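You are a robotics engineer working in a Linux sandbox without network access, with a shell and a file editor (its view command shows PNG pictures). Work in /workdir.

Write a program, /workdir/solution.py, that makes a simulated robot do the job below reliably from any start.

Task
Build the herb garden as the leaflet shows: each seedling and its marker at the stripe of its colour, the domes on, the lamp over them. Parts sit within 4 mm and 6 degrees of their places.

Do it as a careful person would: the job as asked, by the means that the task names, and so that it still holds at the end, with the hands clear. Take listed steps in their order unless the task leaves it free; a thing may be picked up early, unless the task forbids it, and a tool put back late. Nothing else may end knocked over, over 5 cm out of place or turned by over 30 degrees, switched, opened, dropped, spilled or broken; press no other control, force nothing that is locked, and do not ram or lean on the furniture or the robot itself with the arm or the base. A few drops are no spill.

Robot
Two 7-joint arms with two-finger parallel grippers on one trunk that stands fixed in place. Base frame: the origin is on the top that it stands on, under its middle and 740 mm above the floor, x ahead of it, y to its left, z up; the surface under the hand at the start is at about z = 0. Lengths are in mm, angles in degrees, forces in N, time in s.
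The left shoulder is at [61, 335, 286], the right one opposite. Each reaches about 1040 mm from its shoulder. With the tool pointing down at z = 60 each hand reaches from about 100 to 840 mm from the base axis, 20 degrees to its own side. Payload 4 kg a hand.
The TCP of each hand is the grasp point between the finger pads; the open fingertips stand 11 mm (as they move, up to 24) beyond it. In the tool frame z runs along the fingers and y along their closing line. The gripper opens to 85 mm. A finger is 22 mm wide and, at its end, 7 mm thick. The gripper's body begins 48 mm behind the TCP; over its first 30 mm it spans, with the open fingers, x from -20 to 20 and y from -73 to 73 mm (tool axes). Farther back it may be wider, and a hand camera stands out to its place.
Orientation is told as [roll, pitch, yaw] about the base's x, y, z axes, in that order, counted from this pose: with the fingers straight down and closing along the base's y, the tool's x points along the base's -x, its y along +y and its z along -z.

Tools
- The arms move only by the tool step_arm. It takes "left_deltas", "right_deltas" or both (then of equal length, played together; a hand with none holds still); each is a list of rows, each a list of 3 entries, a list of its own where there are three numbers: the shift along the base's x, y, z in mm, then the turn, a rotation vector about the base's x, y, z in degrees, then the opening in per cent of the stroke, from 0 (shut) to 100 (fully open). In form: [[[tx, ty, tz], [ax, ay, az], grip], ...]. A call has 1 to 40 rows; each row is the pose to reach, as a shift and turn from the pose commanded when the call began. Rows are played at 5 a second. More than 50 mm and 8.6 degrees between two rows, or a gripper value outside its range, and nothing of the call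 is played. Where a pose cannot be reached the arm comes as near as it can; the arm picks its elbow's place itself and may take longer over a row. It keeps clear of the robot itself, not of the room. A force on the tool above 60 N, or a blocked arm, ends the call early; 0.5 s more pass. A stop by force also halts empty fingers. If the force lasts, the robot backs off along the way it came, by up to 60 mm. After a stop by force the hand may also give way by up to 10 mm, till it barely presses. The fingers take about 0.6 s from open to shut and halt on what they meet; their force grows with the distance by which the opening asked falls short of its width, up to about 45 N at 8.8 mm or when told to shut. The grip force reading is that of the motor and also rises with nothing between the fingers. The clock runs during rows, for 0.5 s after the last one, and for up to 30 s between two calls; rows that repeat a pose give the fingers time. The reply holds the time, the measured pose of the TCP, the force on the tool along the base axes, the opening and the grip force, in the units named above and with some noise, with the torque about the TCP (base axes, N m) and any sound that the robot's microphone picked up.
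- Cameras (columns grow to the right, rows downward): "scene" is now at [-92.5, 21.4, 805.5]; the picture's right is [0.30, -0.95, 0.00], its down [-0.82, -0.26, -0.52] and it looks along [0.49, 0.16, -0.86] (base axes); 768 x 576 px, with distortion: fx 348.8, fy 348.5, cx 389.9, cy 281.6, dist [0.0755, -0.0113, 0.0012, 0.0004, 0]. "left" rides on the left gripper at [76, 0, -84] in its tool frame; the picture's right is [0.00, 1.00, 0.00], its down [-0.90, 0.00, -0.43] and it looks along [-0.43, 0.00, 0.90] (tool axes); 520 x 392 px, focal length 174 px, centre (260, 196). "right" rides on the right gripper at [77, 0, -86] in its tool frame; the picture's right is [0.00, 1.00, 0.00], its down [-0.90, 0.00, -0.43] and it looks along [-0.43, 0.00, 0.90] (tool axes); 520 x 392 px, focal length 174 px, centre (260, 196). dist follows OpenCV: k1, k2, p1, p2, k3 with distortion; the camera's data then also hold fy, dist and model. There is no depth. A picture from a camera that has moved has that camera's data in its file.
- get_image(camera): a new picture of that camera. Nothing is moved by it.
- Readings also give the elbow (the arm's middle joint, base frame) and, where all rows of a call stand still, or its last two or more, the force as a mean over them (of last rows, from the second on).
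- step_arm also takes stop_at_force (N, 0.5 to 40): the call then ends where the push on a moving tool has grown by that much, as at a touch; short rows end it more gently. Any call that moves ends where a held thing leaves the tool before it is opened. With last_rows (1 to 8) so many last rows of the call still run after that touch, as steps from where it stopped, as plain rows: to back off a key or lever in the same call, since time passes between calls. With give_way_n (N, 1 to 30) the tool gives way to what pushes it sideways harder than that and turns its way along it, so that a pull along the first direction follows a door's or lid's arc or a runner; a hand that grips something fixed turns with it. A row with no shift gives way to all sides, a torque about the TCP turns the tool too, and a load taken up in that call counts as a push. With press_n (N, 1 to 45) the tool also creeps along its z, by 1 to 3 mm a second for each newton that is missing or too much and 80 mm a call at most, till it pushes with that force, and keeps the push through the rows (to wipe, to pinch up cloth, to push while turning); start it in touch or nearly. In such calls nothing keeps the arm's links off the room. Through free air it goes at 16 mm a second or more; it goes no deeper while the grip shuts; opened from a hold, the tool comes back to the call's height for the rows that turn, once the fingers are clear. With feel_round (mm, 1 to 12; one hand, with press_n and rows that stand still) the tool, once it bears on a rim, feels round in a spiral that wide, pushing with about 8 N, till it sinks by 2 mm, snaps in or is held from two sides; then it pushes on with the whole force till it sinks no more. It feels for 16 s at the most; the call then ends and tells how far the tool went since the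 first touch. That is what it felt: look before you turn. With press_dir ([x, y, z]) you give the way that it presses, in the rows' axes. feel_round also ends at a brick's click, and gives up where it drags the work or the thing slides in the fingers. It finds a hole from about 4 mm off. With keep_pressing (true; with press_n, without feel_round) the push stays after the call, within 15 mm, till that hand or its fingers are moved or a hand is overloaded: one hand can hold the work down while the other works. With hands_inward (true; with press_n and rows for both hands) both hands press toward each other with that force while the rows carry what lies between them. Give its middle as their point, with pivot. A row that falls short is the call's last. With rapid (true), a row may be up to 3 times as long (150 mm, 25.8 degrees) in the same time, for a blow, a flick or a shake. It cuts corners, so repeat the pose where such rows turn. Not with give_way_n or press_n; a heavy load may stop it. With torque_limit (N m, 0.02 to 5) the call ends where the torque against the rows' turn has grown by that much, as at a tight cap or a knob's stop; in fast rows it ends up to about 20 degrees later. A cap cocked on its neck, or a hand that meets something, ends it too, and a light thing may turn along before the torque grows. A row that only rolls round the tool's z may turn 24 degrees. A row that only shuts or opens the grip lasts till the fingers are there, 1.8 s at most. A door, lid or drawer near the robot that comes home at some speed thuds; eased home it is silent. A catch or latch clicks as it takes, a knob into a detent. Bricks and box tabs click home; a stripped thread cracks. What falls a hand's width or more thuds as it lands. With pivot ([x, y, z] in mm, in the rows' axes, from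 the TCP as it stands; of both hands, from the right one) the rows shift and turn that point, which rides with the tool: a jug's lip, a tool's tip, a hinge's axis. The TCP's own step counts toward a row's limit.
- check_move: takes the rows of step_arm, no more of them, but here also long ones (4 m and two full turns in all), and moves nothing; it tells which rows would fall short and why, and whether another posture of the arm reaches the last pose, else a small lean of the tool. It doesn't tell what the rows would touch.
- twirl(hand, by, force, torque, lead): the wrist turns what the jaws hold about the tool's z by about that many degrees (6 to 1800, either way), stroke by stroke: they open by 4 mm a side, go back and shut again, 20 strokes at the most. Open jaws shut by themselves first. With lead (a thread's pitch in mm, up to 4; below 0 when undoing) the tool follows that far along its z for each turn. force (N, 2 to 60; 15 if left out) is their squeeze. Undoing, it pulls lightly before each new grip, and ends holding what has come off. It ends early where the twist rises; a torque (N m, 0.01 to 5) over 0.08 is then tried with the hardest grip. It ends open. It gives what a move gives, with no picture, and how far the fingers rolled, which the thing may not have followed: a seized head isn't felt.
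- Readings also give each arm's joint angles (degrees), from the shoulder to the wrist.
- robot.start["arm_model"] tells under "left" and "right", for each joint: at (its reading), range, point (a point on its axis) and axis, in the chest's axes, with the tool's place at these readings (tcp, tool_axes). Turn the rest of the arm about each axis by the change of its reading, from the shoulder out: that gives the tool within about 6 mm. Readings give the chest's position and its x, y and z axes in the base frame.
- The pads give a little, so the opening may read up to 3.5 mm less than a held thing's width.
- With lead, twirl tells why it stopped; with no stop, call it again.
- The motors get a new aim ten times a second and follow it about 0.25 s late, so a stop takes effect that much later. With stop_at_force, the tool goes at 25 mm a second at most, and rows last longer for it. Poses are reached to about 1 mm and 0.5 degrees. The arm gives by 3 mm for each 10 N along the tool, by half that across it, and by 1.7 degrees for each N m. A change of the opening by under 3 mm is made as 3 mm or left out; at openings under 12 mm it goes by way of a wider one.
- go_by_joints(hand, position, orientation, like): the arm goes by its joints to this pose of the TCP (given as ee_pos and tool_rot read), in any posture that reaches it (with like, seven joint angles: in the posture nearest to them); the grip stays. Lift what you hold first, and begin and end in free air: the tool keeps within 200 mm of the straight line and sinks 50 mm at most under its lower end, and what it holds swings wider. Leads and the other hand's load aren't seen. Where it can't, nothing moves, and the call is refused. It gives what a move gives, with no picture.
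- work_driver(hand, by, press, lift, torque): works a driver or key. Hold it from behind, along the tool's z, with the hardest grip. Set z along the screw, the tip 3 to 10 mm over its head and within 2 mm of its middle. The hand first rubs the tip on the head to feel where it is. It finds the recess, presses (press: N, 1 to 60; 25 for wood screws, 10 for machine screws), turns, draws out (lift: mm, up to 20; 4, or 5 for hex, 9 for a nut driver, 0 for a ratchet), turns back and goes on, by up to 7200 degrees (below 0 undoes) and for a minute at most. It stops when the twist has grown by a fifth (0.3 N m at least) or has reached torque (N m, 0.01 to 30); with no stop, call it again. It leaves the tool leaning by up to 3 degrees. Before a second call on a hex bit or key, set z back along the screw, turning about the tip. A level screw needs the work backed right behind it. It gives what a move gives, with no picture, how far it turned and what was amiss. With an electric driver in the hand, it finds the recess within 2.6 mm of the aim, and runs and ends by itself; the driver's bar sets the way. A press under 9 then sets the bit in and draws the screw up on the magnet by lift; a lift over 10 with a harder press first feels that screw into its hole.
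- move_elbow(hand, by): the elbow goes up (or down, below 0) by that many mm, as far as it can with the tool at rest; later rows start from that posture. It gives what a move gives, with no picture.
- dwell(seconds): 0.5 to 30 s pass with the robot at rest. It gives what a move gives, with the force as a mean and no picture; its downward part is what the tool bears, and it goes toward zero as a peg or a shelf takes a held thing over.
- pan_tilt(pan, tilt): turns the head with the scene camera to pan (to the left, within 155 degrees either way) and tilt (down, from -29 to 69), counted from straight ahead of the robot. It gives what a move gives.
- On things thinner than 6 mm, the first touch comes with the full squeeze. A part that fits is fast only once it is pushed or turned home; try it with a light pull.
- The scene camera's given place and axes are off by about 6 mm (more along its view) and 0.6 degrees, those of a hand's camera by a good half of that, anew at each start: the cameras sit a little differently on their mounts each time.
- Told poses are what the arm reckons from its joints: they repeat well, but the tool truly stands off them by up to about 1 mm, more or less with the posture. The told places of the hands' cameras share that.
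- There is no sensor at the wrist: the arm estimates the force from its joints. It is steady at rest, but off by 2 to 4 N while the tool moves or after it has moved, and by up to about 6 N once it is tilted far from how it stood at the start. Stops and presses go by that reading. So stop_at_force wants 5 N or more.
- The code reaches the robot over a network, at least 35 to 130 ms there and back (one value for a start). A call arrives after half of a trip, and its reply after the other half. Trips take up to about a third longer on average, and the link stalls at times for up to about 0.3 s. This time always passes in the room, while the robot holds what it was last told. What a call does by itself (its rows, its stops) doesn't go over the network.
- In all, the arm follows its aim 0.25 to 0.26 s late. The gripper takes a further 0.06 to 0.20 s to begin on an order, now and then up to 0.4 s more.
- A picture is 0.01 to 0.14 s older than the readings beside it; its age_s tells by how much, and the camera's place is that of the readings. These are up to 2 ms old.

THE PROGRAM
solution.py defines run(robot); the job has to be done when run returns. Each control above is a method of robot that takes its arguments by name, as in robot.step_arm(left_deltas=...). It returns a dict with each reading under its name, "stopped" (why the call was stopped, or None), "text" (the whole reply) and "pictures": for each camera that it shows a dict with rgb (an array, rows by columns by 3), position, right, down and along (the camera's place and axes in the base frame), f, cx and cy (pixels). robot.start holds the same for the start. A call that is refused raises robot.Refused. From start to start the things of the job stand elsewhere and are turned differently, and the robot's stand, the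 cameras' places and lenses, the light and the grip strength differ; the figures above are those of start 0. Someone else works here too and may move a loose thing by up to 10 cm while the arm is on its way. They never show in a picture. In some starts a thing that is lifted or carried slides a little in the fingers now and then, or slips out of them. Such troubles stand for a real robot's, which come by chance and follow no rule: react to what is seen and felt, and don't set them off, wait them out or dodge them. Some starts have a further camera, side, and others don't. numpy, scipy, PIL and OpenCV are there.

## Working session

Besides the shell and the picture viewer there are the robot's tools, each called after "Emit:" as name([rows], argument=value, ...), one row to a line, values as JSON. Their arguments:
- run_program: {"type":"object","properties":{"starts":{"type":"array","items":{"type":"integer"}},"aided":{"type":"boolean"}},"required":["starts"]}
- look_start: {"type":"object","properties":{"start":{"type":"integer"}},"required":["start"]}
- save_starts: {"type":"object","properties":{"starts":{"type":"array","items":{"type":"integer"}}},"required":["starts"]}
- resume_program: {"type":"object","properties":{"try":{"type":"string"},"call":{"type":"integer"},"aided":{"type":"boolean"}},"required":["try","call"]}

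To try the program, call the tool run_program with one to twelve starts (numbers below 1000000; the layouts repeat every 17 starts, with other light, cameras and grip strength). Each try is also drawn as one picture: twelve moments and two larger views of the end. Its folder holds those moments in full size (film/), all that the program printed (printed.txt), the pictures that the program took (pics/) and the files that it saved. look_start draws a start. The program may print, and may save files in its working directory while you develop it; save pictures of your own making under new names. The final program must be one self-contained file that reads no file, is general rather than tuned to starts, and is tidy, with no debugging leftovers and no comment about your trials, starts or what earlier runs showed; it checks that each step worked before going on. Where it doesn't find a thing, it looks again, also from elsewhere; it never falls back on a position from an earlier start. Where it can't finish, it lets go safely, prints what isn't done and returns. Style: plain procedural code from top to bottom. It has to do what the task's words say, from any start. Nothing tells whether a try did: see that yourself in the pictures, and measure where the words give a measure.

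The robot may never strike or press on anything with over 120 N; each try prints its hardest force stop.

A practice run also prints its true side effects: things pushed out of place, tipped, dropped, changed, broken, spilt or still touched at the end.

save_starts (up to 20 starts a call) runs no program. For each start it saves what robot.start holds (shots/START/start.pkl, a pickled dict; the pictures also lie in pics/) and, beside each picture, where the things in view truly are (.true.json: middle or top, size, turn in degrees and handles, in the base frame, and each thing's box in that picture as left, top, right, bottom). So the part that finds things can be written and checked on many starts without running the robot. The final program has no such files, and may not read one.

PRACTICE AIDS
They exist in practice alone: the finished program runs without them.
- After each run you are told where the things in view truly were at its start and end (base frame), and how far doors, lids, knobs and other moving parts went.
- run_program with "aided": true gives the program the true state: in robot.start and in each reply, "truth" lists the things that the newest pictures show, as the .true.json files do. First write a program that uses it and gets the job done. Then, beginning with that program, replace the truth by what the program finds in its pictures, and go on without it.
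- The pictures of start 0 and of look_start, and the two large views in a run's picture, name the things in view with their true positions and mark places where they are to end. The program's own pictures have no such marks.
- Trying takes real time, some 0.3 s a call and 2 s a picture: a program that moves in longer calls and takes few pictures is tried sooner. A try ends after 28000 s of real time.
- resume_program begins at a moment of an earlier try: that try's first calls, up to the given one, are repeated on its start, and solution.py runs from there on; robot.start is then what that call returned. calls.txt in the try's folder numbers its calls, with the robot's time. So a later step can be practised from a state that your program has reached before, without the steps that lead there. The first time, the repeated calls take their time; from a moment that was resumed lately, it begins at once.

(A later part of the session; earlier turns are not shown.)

Emit:
run_program(starts=[218,219,220,222,225,227,229,230,231,238,241,249])

```text
start 218: the program ran to its end; ended at 885 s after 540 calls; force stops 0; side effects: none; picture: runs/032_start218/film.png
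truly, at the start (base frame, mm): herb garden tank middle [291.0, -133.0, 31.0], turned -89.0 degrees; water level float middle [86.0, 178.0, 37.0], turned -119.0 degrees; planting deck middle [263.0, 180.0, 11.0], turned -90.0 degrees; wick pot middle [99.0, -41.0, 26.0], turned 23.0 degrees; basil seedling middle [237.0, -380.0, 40.0], turned -12.0 degrees; basil marker middle [405.0, 168.0, 33.0], turned -105.0 degrees; seedling dome middle [424.0, -275.0, 30.0], turned 106.0 degrees; wick pot middle [626.0, -463.0, 26.0], turned -158.0 degrees; thyme seedling middle [307.0, -419.0, 40.0], turned -145.0 degrees; thyme marker middle [432.0, 268.0, 33.0], turned -105.0 degrees; seedling dome middle [456.0, -377.0, 30.0], turned -83.0 degrees; wick pot middle [78.0, -185.0, 26.0], turned -78.0 degrees; chives seedling middle [320.0, -347.0, 40.0], turned 131.0 degrees; chives marker middle [418.0, 218.0, 33.0], turned -105.0 degrees; seedling dome middle [372.0, -562.0, 30.0], turned 39.0 degrees; lamp post middle [445.0, 317.0, 101.0], turned -105.0 degrees
truly, at the end (base frame, mm): herb garden tank middle [291.0, -133.0, 31.0], turned -89.0 degrees; water level float middle [317.0, -251.0, 45.0], turned -169.0 degrees; planting deck middle [280.0, -132.0, 63.0], turned -89.0 degrees; wick pot middle [293.0, -212.0, 46.0], turned -3.0 degrees; basil seedling middle [290.0, -53.0, 64.0], turned 48.0 degrees; basil marker middle [237.0, -52.0, 61.0], turned -90.0 degrees; seedling dome middle [292.0, -52.0, 91.0], turned 158.0 degrees; wick pot middle [292.0, -132.0, 46.0], turned -167.0 degrees; thyme seedling middle [292.0, -133.0, 64.0], turned -86.0 degrees; thyme marker middle [238.0, -132.0, 61.0], turned -90.0 degrees; seedling dome middle [292.0, -133.0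, 91.0], turned -20.0 degrees; wick pot middle [292.0, -52.0, 46.0], turned -45.0 degrees; chives seedling middle [294.0, -211.0, 64.0], turned 160.0 degrees; chives marker middle [239.0, -213.0, 61.0], turned -89.0 degrees; seedling dome middle [294.0, -213.0, 91.0], turned 76.0 degrees; lamp post middle [352.0, -132.0, 115.0], turned -179.0 degrees
basil marker: it has slipped out of the fingers
dome 2: it does not go into its place
dome 3: it has slipped out of the fingers
The herb garden is built.
== end t 885 wall 1638

start 219: the program ran to its end; ended at 706 s after 413 calls; force stops 0; side effects: none; picture: runs/032_start219/film.png
truly, at the start (base frame, mm): herb garden tank middle [308.0, 84.0, 31.0], turned -93.0 degrees; water level float middle [556.0, 310.0, 37.0], turned -122.0 degrees; planting deck middle [204.0, 404.0, 11.0], turned 82.0 degrees; wick pot middle [165.0, -383.0, 26.0], turned 33.0 degrees; basil seedling middle [243.0, -223.0, 40.0], turned 17.0 degrees; basil marker middle [402.0, 332.0, 33.0], turned -105.0 degrees; seedling dome middle [513.0, -76.0, 30.0], turned -69.0 degrees; wick pot middle [96.0, -16.0, 26.0], turned 171.0 degrees; thyme seedling middle [337.0, -270.0, 40.0], turned 137.0 degrees; thyme marker middle [428.0, 433.0, 33.0], turned -105.0 degrees; seedling dome middle [353.0, -154.0, 30.0], turned 38.0 degrees; wick pot middle [351.0, -371.0, 26.0], turned 161.0 degrees; chives seedling middle [433.0, -54.0, 40.0], turned -85.0 degrees; chives marker middle [415.0, 382.0, 33.0], turned -105.0 degrees; seedling dome middle [481.0, -276.0, 30.0], turned -14.0 degrees; lamp post middle [440.0, 481.0, 101.0], turned -105.0 degrees
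truly, at the end (base frame, mm): herb garden tank middle [308.0, 86.0, 31.0], turned -93.0 degrees; water level float middle [327.0, -33.0, 45.0], turned 180.0 degrees; planting deck middle [297.0, 87.0, 63.0], turned -93.0 degrees; wick pot middle [309.0, 87.0, 46.0], turned 18.0 degrees; basil seedling middle [313.0, 167.0, 64.0], turned 58.0 degrees; basil marker middle [259.0, 169.0, 61.0], turned -93.0 degrees; seedling dome middle [314.0, 166.0, 91.0], turned -65.0 degrees; wick pot middle [305.0, 6.0, 46.0], turned 146.0 degrees; thyme seedling middle [309.0, 86.0, 64.0], turned -172.0 degrees; thyme marker middle [256.0, 89.0, 61.0], turned -93.0 degrees; seedling dome middle [309.0, 87.0, 91.0], turned 73.0 degrees; wick pot middle [313.0, 166.0, 46.0], turned -139.0 degrees; chives seedling middle [306.0, 6.0, 64.0], turned -69.0 degrees; chives marker middle [251.0, 10.0, 61.0], turned -93.0 degrees; seedling dome middle [305.0, 6.0, 91.0], turned 39.0 degrees; lamp post middle [368.0, 82.0, 115.0], turned 177.0 degrees
The herb garden is built.
== end t 706 wall 1309

start 220: the program ran to its end; ended at 721 s after 431 calls; force stops 0; side effects: none; picture: runs/032_start220/film.png
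truly, at the start (base frame, mm): herb garden tank middle [290.0, -194.0, 31.0], turned -80.0 degrees; water level float middle [531.0, 8.0, 37.0], turned 80.0 degrees; planting deck middle [211.0, 118.0, 11.0], turned -45.0 degrees; wick pot middle [248.0, -436.0, 26.0], turned 5.0 degrees; basil seedling middle [341.0, -515.0, 40.0], turned -31.0 degrees; basil marker middle [452.0, 72.0, 33.0], turned -89.0 degrees; seedling dome middle [535.0, -374.0, 30.0], turned -99.0 degrees; wick pot middle [598.0, -509.0, 26.0], turned -147.0 degrees; thyme seedling middle [497.0, -612.0, 40.0], turned -77.0 degrees; thyme marker middle [450.0, 176.0, 33.0], turned -89.0 degrees; seedling dome middle [482.0, -539.0, 30.0], turned -92.0 degrees; wick pot middle [200.0, -572.0, 26.0], turned -31.0 degrees; chives seedling middle [446.0, -383.0, 40.0], turned 107.0 degrees; chives marker middle [451.0, 124.0, 33.0], turned -89.0 degrees; seedling dome middle [574.0, -682.0, 30.0], turned 97.0 degrees; lamp post middle [449.0, 226.0, 101.0], turned -89.0 degrees
truly, at the end (base frame, mm): herb garden tank middle [290.0, -194.0, 31.0], turned -80.0 degrees; water level float middle [333.0, -306.0, 45.0], turned 43.0 degrees; planting deck middle [278.0, -197.0, 63.0], turned -79.0 degrees; wick pot middle [290.0, -195.0, 46.0], turned 59.0 degrees; basil seedling middle [274.0, -116.0, 64.0], turned 57.0 degrees; basil marker middle [222.0, -127.0, 61.0], turned 101.0 degrees; seedling dome middle [274.0, -116.0, 91.0], turned -53.0 degrees; wick pot middle [275.0, -116.0, 46.0], turned -81.0 degrees; thyme seedling middle [290.0, -195.0, 64.0], turned -15.0 degrees; thyme marker middle [236.0, -204.0, 61.0], turned 101.0 degrees; seedling dome middle [289.0, -194.0, 91.0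], turned -36.0 degrees; wick pot middle [304.0, -274.0, 46.0], turned 24.0 degrees; chives seedling middle [305.0, -274.0, 64.0], turned 120.0 degrees; chives marker middle [252.0, -283.0, 61.0], turned -80.0 degrees; seedling dome middle [304.0, -275.0, 91.0], turned 56.0 degrees; lamp post middle [349.0, -183.0, 115.0], turned -170.0 degrees
dome 1: it is no longer where it was
The herb garden is built.
== end t 721 wall 1343

start 222: the program ran to its end; ended at 724 s after 433 calls; force stops 0; side effects: none; picture: runs/032_start222/film.png
truly, at the start (base frame, mm): herb garden tank middle [264.0, -56.0, 31.0], turned -104.0 degrees; water level float middle [487.0, 355.0, 37.0], turned 94.0 degrees; planting deck middle [200.0, 274.0, 11.0], turned -96.0 degrees; wick pot middle [215.0, -367.0, 26.0], turned -67.0 degrees; basil seedling middle [285.0, -283.0, 40.0], turned -118.0 degrees; basil marker middle [353.0, 212.0, 33.0], turned -117.0 degrees; seedling dome middle [456.0, -214.0, 30.0], turned -97.0 degrees; wick pot middle [586.0, -346.0, 26.0], turned 109.0 degrees; thyme seedling middle [328.0, -396.0, 40.0], turned -28.0 degrees; thyme marker middle [401.0, 305.0, 33.0], turned -117.0 degrees; seedling dome middle [438.0, -328.0, 30.0], turned -83.0 degrees; wick pot middle [554.0, -464.0, 26.0], turned 124.0 degrees; chives seedling middle [353.0, -274.0, 40.0], turned -18.0 degrees; chives marker middle [377.0, 259.0, 33.0], turned -117.0 degrees; seedling dome middle [312.0, -522.0, 30.0], turned -121.0 degrees; lamp post middle [423.0, 349.0, 101.0], turned -117.0 degrees
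truly, at the end (base frame, mm): herb garden tank middle [264.0, -56.0, 31.0], turned -104.0 degrees; water level float middle [257.0, -176.0, 45.0], turned -130.0 degrees; planting deck middle [251.0, -52.0, 63.0], turned -104.0 degrees; wick pot middle [283.0, 22.0, 46.0], turned -58.0 degrees; basil seedling middle [284.0, 21.0, 64.0], turned -97.0 degrees; basil marker middle [231.0, 36.0, 61.0], turned -104.0 degrees; seedling dome middle [264.0, -55.0, 91.0], turned -60.0 degrees; wick pot middle [264.0, -54.0, 46.0], turned -179.0 degrees; thyme seedling middle [263.0, -55.0, 64.0], turned 31.0 degrees; thyme marker middle [211.0, -42.0, 61.0], turned -104.0 degrees; seedling dome middle [283.0, 22.0, 91.0], turned -22.0 degrees; wick pot middle [243.0, -133.0, 46.0], turned -172.0 degrees; chives seedling middle [243.0, -132.0, 64.0], turned 19.0 degrees; chives marker middle [191.0, -119.0, 61.0], turned -105.0 degrees; seedling dome middle [243.0, -133.0, 91.0], turned -24.0 degrees; lamp post middle [322.0, -71.0, 115.0], turned 166.0 degrees
dome 3: it has slipped out of the fingers
The herb garden is built.
== end t 724 wall 1299

start 225: the program ran to its end; ended at 899 s after 535 calls; force stops 0; side effects: none; picture: runs/032_start225/film.png
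truly, at the start (base frame, mm): herb garden tank middle [327.0, -23.0, 31.0], turned -90.0 degrees; water level float middle [159.0, 59.0, 37.0], turned -168.0 degrees; planting deck middle [301.0, 350.0, 11.0], turned 109.0 degrees; wick pot middle [184.0, -118.0, 26.0], turned -97.0 degrees; basil seedling middle [371.0, -363.0, 40.0], turned 142.0 degrees; basil marker middle [511.0, 150.0, 33.0], turned -88.0 degrees; seedling dome middle [490.0, -263.0, 30.0], turned -100.0 degrees; wick pot middle [270.0, -287.0, 26.0], turned -116.0 degrees; thyme seedling middle [287.0, -550.0, 40.0], turned 92.0 degrees; thyme marker middle [507.0, 254.0, 33.0], turned -88.0 degrees; seedling dome middle [651.0, -350.0, 30.0], turned 3.0 degrees; wick pot middle [306.0, -461.0, 26.0], turned 48.0 degrees; chives seedling middle [389.0, -211.0, 40.0], turned 180.0 degrees; chives marker middle [509.0, 202.0, 33.0], turned -88.0 degrees; seedling dome middle [594.0, -457.0, 30.0], turned -10.0 degrees; lamp post middle [505.0, 304.0, 101.0], turned -88.0 degrees
truly, at the end (base frame, mm): herb garden tank middle [327.0, -23.0, 31.0], turned -90.0 degrees; water level float middle [351.0, -142.0, 45.0], turned 150.0 degrees; planting deck middle [316.0, -22.0, 63.0], turned -90.0 degrees; wick pot middle [329.0, -103.0, 46.0], turned -70.0 degrees; basil seedling middle [328.0, 56.0, 64.0], turned -165.0 degrees; basil marker middle [274.0, 58.0, 61.0], turned -90.0 degrees; seedling dome middle [328.0, 58.0, 91.0], turned -50.0 degrees; wick pot middle [328.0, 57.0, 46.0], turned -85.0 degrees; thyme seedling middle [328.0, -22.0, 64.0], turned 178.0 degrees; thyme marker middle [274.0, -23.0, 61.0], turned -90.0 degrees; seedling dome middle [328.0, -103.0, 91.0],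 turned 44.0 degrees; wick pot middle [328.0, -23.0, 46.0], turned 118.0 degrees; chives seedling middle [329.0, -103.0, 64.0], turned -154.0 degrees; chives marker middle [275.0, -103.0, 61.0], turned -90.0 degrees; seedling dome middle [328.0, -23.0, 91.0], turned 84.0 degrees; lamp post middle [388.0, -23.0, 115.0], turned -90.0 degrees
dome 2: it has slipped out of the fingers
dome 2: it does not go into its place
lamp: the fingers met something on the way down
The herb garden is built.
== end t 899 wall 1676

start 227: the program ran to its end; ended at 747 s after 461 calls; force stops 0; side effects: none; picture: runs/032_start227/film.png
truly, at the start (base frame, mm): herb garden tank middle [345.0, -222.0, 31.0], turned -89.0 degrees; water level float middle [403.0, -13.0, 37.0], turned 151.0 degrees; planting deck middle [195.0, 86.0, 11.0], turned -105.0 degrees; wick pot middle [174.0, -367.0, 26.0], turned 75.0 degrees; basil seedling middle [206.0, -533.0, 40.0], turned 116.0 degrees; basil marker middle [503.0, 22.0, 33.0], turned -79.0 degrees; seedling dome middle [504.0, -332.0, 30.0], turned -100.0 degrees; wick pot middle [458.0, -541.0, 26.0], turned 153.0 degrees; thyme seedling middle [432.0, -652.0, 40.0], turned -64.0 degrees; thyme marker middle [482.0, 124.0, 33.0], turned -79.0 degrees; seedling dome middle [362.0, -524.0, 30.0], turned -71.0 degrees; wick pot middle [357.0, -653.0, 26.0], turned 9.0 degrees; chives seedling middle [344.0, -422.0, 40.0], turned -169.0 degrees; chives marker middle [492.0, 73.0, 33.0], turned -79.0 degrees; seedling dome middle [529.0, -682.0, 30.0], turned -153.0 degrees; lamp post middle [472.0, 173.0, 101.0], turned -79.0 degrees
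truly, at the end (base frame, mm): herb garden tank middle [345.0, -222.0, 31.0], turned -89.0 degrees; water level float middle [371.0, -340.0, 45.0], turned 111.0 degrees; planting deck middle [332.0, -222.0, 63.0], turned -89.0 degrees; wick pot middle [344.0, -222.0, 46.0], turned 68.0 degrees; basil seedling middle [344.0, -142.0, 64.0], turned -164.0 degrees; basil marker middle [289.0, -144.0, 61.0], turned 91.0 degrees; seedling dome middle [344.0, -141.0, 91.0], turned -59.0 degrees; wick pot middle [343.0, -142.0, 46.0], turned -144.0 degrees; thyme seedling middle [344.0, -222.0, 64.0], turned -4.0 degrees; thyme marker middle [290.0, -222.0, 61.0], turned 91.0 degrees; seedling dome middle [346.0, -302.0, 91.0], turned -33.0 degrees; wick pot middle [345.0, -302.0, 46.0], turned 57.0 degrees; chives seedling middle [345.0, -301.0, 64.0], turned -128.0 degrees; chives marker middle [292.0, -302.0, 61.0], turned 91.0 degrees; seedling dome middle [344.0, -223.0, 91.0], turned -102.0 degrees; lamp post middle [406.0, -221.0, 115.0], turned -89.0 degrees
pot 2: it is not between the fingers
chives seedling: it has slipped out of the fingers
The herb garden is built.
== end t 747 wall 1377

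start 229: the program ran to its end; ended at 709 s after 429 calls; force stops 0; side effects: none; picture: runs/032_start229/film.png
truly, at the start (base frame, mm): herb garden tank middle [332.0, 80.0, 31.0], turned -90.0 degrees; water level float middle [334.0, 277.0, 37.0], turned 105.0 degrees; planting deck middle [251.0, 466.0, 11.0], turned -111.0 degrees; wick pot middle [208.0, -352.0, 26.0], turned -67.0 degrees; basil seedling middle [396.0, -285.0, 40.0], turned 37.0 degrees; basil marker middle [408.0, 292.0, 33.0], turned -87.0 degrees; seedling dome middle [397.0, -182.0, 30.0], turned 31.0 degrees; wick pot middle [187.0, -69.0, 26.0], turned 114.0 degrees; thyme seedling middle [440.0, -401.0, 40.0], turned -168.0 degrees; thyme marker middle [402.0, 396.0, 33.0], turned -87.0 degrees; seedling dome middle [499.0, -129.0, 30.0], turned 147.0 degrees; wick pot middle [311.0, -301.0, 26.0], turned -76.0 degrees; chives seedling middle [281.0, -102.0, 40.0], turned -118.0 degrees; chives marker middle [405.0, 344.0, 33.0], turned -87.0 degrees; seedling dome middle [552.0, -261.0, 30.0], turned -95.0 degrees; lamp post middle [399.0, 446.0, 101.0], turned -87.0 degrees
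truly, at the end (base frame, mm): herb garden tank middle [332.0, 80.0, 31.0], turned -90.0 degrees; water level float middle [357.0, -38.0, 45.0], turned 69.0 degrees; planting deck middle [320.0, 80.0, 63.0], turned -90.0 degrees; wick pot middle [332.0, 160.0, 46.0], turned -85.0 degrees; basil seedling middle [332.0, 160.0, 64.0], turned 84.0 degrees; basil marker middle [278.0, 160.0, 61.0], turned -90.0 degrees; seedling dome middle [332.0, 160.0, 91.0], turned 54.0 degrees; wick pot middle [332.0, 0.0, 46.0], turned 131.0 degrees; thyme seedling middle [333.0, 81.0, 64.0], turned -108.0 degrees; thyme marker middle [278.0, 80.0, 61.0], turned -90.0 degrees; seedling dome middle [332.0, 81.0, 91.0], turned 174.0 degrees; wick pot middle [332.0, 81.0, 46.0], turned -114.0 degrees; chives seedling middle [331.0, 0.0, 64.0], turned -110.0 degrees; chives marker middle [278.0, 0.0, 61.0], turned -90.0 degrees; seedling dome middle [332.0, 1.0, 91.0], turned -45.0 degrees; lamp post middle [393.0, 80.0, 115.0], turned 180.0 degrees
The herb garden is built.
== end t 709 wall 1310

start 230: the program ran to its end; ended at 696 s after 420 calls; force stops 0; side effects: none; picture: runs/032_start230/film.png
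truly, at the start (base frame, mm): herb garden tank middle [311.0, -183.0, 31.0], turned -95.0 degrees; water level float middle [558.0, 4.0, 37.0], turned -108.0 degrees; planting deck middle [232.0, 143.0, 11.0], turned 47.0 degrees; wick pot middle [201.0, -395.0, 26.0], turned 159.0 degrees; basil seedling middle [323.0, -514.0, 40.0], turned 120.0 degrees; basil marker middle [453.0, 44.0, 33.0], turned -89.0 degrees; seedling dome middle [522.0, -368.0, 30.0], turned 110.0 degrees; wick pot middle [576.0, -578.0, 26.0], turned -180.0 degrees; thyme seedling middle [347.0, -586.0, 40.0], turned -99.0 degrees; thyme marker middle [452.0, 148.0, 33.0], turned -89.0 degrees; seedling dome middle [443.0, -527.0, 30.0], turned -32.0 degrees; chives seedling middle [348.0, -382.0, 40.0], turned -111.0 degrees; chives marker middle [452.0, 96.0, 33.0], turned -89.0 degrees; seedling dome middle [484.0, -647.0, 30.0], turned 85.0 degrees; lamp post middle [451.0, 198.0, 101.0], turned -89.0 degrees; grow lamp head middle [491.0, -173.0, 13.0], turned -84.0 degrees
truly, at the end (base frame, mm): herb garden tank middle [311.0, -182.0, 31.0], turned -95.0 degrees; water level float middle [324.0, -302.0, 45.0], turned 153.0 degrees; planting deck middle [298.0, -180.0, 63.0], turned -95.0 degrees; wick pot middle [310.0, -182.0, 46.0], turned -151.0 degrees; basil seedling middle [317.0, -102.0, 64.0], turned -167.0 degrees; basil marker middle [263.0, -97.0, 61.0], turned 85.0 degrees; seedling dome middle [310.0, -182.0, 91.0], turned 136.0 degrees; wick pot middle [317.0, -101.0, 46.0], turned -96.0 degrees; thyme seedling middle [311.0, -182.0, 64.0], turned -29.0 degrees; thyme marker middle [257.0, -176.0, 61.0], turned 84.0 degrees; seedling dome middle [318.0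, -101.0, 91.0], turned 32.0 degrees; wick pot middle [302.0, -262.0, 46.0], turned 171.0 degrees; chives seedling middle [303.0, -261.0, 64.0], turned -92.0 degrees; chives marker middle [249.0, -256.0, 61.0], turned 85.0 degrees; seedling dome middle [303.0, -262.0, 91.0], turned -151.0 degrees; lamp post middle [371.0, -187.0, 115.0], turned -95.0 degrees
The herb garden is built.
== end t 696 wall 1319

start 231: the program ran to its end; ended at 695 s after 425 calls; force stops 0; side effects: none; picture: runs/032_start231/film.png
truly, at the start (base frame, mm): herb garden tank middle [331.0, 173.0, 31.0], turned -94.0 degrees; planting deck middle [322.0, 487.0, 11.0], turned -98.0 degrees; wick pot middle [141.0, 21.0, 26.0], turned -160.0 degrees; basil seedling middle [388.0, -85.0, 40.0], turned 8.0 degrees; basil marker middle [527.0, 449.0, 33.0], turned -68.0 degrees; seedling dome middle [515.0, -28.0, 30.0], turned -89.0 degrees; wick pot middle [133.0, -127.0, 26.0], turned 176.0 degrees; thyme seedling middle [281.0, -119.0, 40.0], turned 97.0 degrees; thyme marker middle [488.0, 546.0, 33.0], turned -68.0 degrees; seedling dome middle [490.0, -125.0, 30.0], turned -15.0 degrees; wick pot middle [229.0, -219.0, 26.0], turned 108.0 degrees; chives seedling middle [283.0, -31.0, 40.0], turned -77.0 degrees; chives marker middle [507.0, 497.0, 33.0], turned -68.0 degrees; seedling dome middle [353.0, -202.0, 30.0], turned 134.0 degrees; lamp post middle [469.0, 592.0, 101.0], turned -68.0 degrees; grow lamp head middle [506.0, 232.0, 13.0], turned -86.0 degrees
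truly, at the end (base frame, mm): herb garden tank middle [331.0, 173.0, 31.0], turned -94.0 degrees; water level float middle [345.0, 54.0, 45.0], turned -22.0 degrees; planting deck middle [318.0, 175.0, 63.0], turned -94.0 degrees; wick pot middle [329.0, 174.0, 46.0], turned -110.0 degrees; basil seedling middle [337.0, 253.0, 64.0], turned 50.0 degrees; basil marker middle [282.0, 258.0, 61.0], turned -95.0 degrees; seedling dome middle [330.0, 174.0, 91.0], turned -80.0 degrees; wick pot middle [324.0, 95.0, 46.0], turned -139.0 degrees; thyme seedling middle [330.0, 174.0, 64.0], turned 136.0 degrees; thyme marker middle [275.0, 178.0, 61.0], turned -95.0 degrees; seedling dome middle [337.0, 252.0, 91.0], turned 12.0 degrees; wick pot middle [337.0, 253.0, 46.0], turned 172.0 degrees; chives seedling middle [324.0, 94.0, 64.0], turned -67.0 degrees; chives marker middle [270.0, 98.0, 61.0], turned -95.0 degrees; seedling dome middle [324.0, 95.0, 91.0], turned 170.0 degrees; lamp post middle [391.0, 168.0, 115.0], turned -94.0 degrees
The herb garden is built.
== end t 695 wall 1351

start 238: the program ran to its end; ended at 754 s after 477 calls; force stops 0; side effects: none; picture: runs/032_start238/film.png
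truly, at the start (base frame, mm): herb garden tank middle [329.0, 195.0, 31.0], turned -85.0 degrees; water level float middle [375.0, 372.0, 37.0], turned 75.0 degrees; planting deck middle [162.0, 507.0, 11.0], turned 168.0 degrees; wick pot middle [335.0, -16.0, 26.0], turned -165.0 degrees; basil seedling middle [281.0, -123.0, 40.0], turned -97.0 degrees; basil marker middle [475.0, 458.0, 33.0], turned -99.0 degrees; seedling dome middle [500.0, 11.0, 30.0], turned 72.0 degrees; wick pot middle [154.0, -2.0, 26.0], turned -74.0 degrees; thyme seedling middle [372.0, -147.0, 40.0], turned -106.0 degrees; thyme marker middle [490.0, 561.0, 33.0], turned -99.0 degrees; seedling dome middle [464.0, -124.0, 30.0], turned 57.0 degrees; wick pot middle [310.0, -288.0, 26.0], turned 147.0 degrees; chives seedling middle [405.0, -19.0, 40.0], turned 175.0 degrees; chives marker middle [482.0, 510.0, 33.0], turned -99.0 degrees; seedling dome middle [575.0, -164.0, 30.0], turned 86.0 degrees; lamp post middle [498.0, 611.0, 101.0], turned -99.0 degrees
truly, at the end (base frame, mm): herb garden tank middle [329.0, 196.0, 31.0], turned -85.0 degrees; water level float middle [362.0, 81.0, 45.0], turned 32.0 degrees; planting deck middle [316.0, 196.0, 63.0], turned -85.0 degrees; wick pot middle [320.0, 276.0, 46.0], turned -128.0 degrees; basil seedling middle [320.0, 277.0, 64.0], turned -40.0 degrees; basil marker middle [266.0, 272.0, 61.0], turned -85.0 degrees; seedling dome middle [328.0, 195.0, 91.0], turned 87.0 degrees; wick pot middle [335.0, 117.0, 46.0], turned -33.0 degrees; thyme seedling middle [327.0, 196.0, 64.0], turned -80.0 degrees; thyme marker middle [274.0, 192.0, 61.0], turned -85.0 degrees; seedling dome middle [320.0, 276.0, 91.0], turned 92.0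 degrees; wick pot middle [328.0, 196.0, 46.0], turned 104.0 degrees; chives seedling middle [335.0, 117.0, 64.0], turned -176.0 degrees; chives marker middle [281.0, 112.0, 61.0], turned -85.0 degrees; seedling dome middle [335.0, 117.0, 91.0], turned 126.0 degrees; lamp post middle [389.0, 201.0, 115.0], turned -85.0 degrees
The herb garden is built.
== end t 754 wall 1396

start 241: the program ran to its end; ended at 677 s after 420 calls; force stops 0; side effects: none; picture: runs/032_start241/film.png
truly, at the start (base frame, mm): herb garden tank middle [300.0, -220.0, 31.0], turned 67.0 degrees; water level float middle [480.0, -36.0, 37.0], turned -169.0 degrees; planting deck middle [240.0, 153.0, 11.0], turned -34.0 degrees; wick pot middle [212.0, -454.0, 26.0], turned 44.0 degrees; basil seedling middle [305.0, -490.0, 40.0], turned -180.0 degrees; basil marker middle [446.0, 44.0, 33.0], turned -104.0 degrees; seedling dome middle [480.0, -407.0, 30.0], turned 62.0 degrees; wick pot middle [251.0, -575.0, 26.0], turned -155.0 degrees; thyme seedling middle [390.0, -583.0, 40.0], turned 53.0 degrees; thyme marker middle [471.0, 145.0, 33.0], turned -104.0 degrees; seedling dome middle [536.0, -552.0, 30.0], turned 32.0 degrees; wick pot middle [275.0, -707.0, 26.0], turned 101.0 degrees; chives seedling middle [317.0, -429.0, 40.0], turned -16.0 degrees; chives marker middle [459.0, 95.0, 33.0], turned -104.0 degrees; seedling dome middle [519.0, -715.0, 30.0], turned -163.0 degrees; lamp post middle [484.0, 194.0, 101.0], turned -104.0 degrees
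truly, at the end (base frame, mm): herb garden tank middle [300.0, -220.0, 31.0], turned 67.0 degrees; water level float middle [323.0, -101.0, 45.0], turned -168.0 degrees; planting deck middle [312.0, -226.0, 63.0], turned 67.0 degrees; wick pot middle [269.0, -295.0, 46.0], turned 80.0 degrees; basil seedling middle [269.0, -295.0, 64.0], turned -123.0 degrees; basil marker middle [319.0, -315.0, 61.0], turned 67.0 degrees; seedling dome middle [270.0, -295.0, 91.0], turned 131.0 degrees; wick pot middle [301.0, -221.0, 46.0], turned -80.0 degrees; thyme seedling middle [302.0, -220.0, 64.0], turned 109.0 degrees; thyme marker middle [350.0, -241.0, 61.0], turned 67.0 degrees; seedling dome middle [302.0, -220.0, 91.0], turned 82.0 degrees; wick pot middle [332.0, -147.0, 46.0], turned -166.0 degrees; chives seedling middle [331.0, -147.0, 64.0], turned 38.0 degrees; chives marker middle [381.0, -169.0, 61.0], turned -113.0 degrees; seedling dome middle [332.0, -147.0, 91.0], turned -91.0 degrees; lamp post middle [244.0, -196.0, 115.0], turned -113.0 degrees
pot 1: it is not between the fingers
The herb garden is built.
== end t 677 wall 1280

start 249: the program ran to its end; ended at 771 s after 455 calls; force stops 0; side effects: none; picture: runs/032_start249/film.png
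truly, at the start (base frame, mm): herb garden tank middle [223.0, 226.0, 31.0], turned -95.0 degrees; water level float middle [441.0, 357.0, 37.0], turned -112.0 degrees; planting deck middle [103.0, 483.0, 11.0], turned 176.0 degrees; wick pot middle [95.0, 6.0, 26.0], turned -21.0 degrees; basil seedling middle [266.0, -82.0, 40.0], turned 1.0 degrees; basil marker middle [392.0, 499.0, 33.0], turned -89.0 degrees; seedling dome middle [478.0, 14.0, 30.0], turned -6.0 degrees; wick pot middle [60.0, -131.0, 26.0], turned -111.0 degrees; thyme seedling middle [298.0, -272.0, 40.0], turned 135.0 degrees; thyme marker middle [390.0, 603.0, 33.0], turned -89.0 degrees; seedling dome middle [358.0, -153.0, 30.0], turned 42.0 degrees; wick pot middle [180.0, -146.0, 26.0], turned 135.0 degrees; chives seedling middle [387.0, -37.0, 40.0], turned 117.0 degrees; chives marker middle [391.0, 551.0, 33.0], turned -89.0 degrees; seedling dome middle [470.0, -153.0, 30.0], turned -26.0 degrees; lamp post middle [390.0, 653.0, 101.0], turned -89.0 degrees
truly, at the end (base frame, mm): herb garden tank middle [223.0, 226.0, 31.0], turned -95.0 degrees; water level float middle [236.0, 106.0, 45.0], turned -172.0 degrees; planting deck middle [210.0, 228.0, 63.0], turned -95.0 degrees; wick pot middle [222.0, 227.0, 46.0], turned -59.0 degrees; basil seedling middle [229.0, 307.0, 64.0], turned 20.0 degrees; basil marker middle [175.0, 311.0, 61.0], turned 85.0 degrees; seedling dome middle [222.0, 228.0, 91.0], turned 34.0 degrees; wick pot middle [214.0, 148.0, 46.0], turned -114.0 degrees; thyme seedling middle [222.0, 227.0, 64.0], turned 100.0 degrees; thyme marker middle [168.0, 231.0, 61.0], turned -95.0 degrees; seedling dome middle [229.0, 308.0, 91.0], turned 83.0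 degrees; wick pot middle [229.0, 307.0, 46.0], turned 112.0 degrees; chives seedling middle [215.0, 147.0, 64.0], turned 153.0 degrees; chives marker middle [161.0, 152.0, 61.0], turned -95.0 degrees; seedling dome middle [214.0, 148.0, 91.0], turned 20.0 degrees; lamp post middle [283.0, 221.0, 115.0], turned 175.0 degrees
pot 1: it is not between the fingers
The herb garden is built.
== end t 771 wall 1442
```

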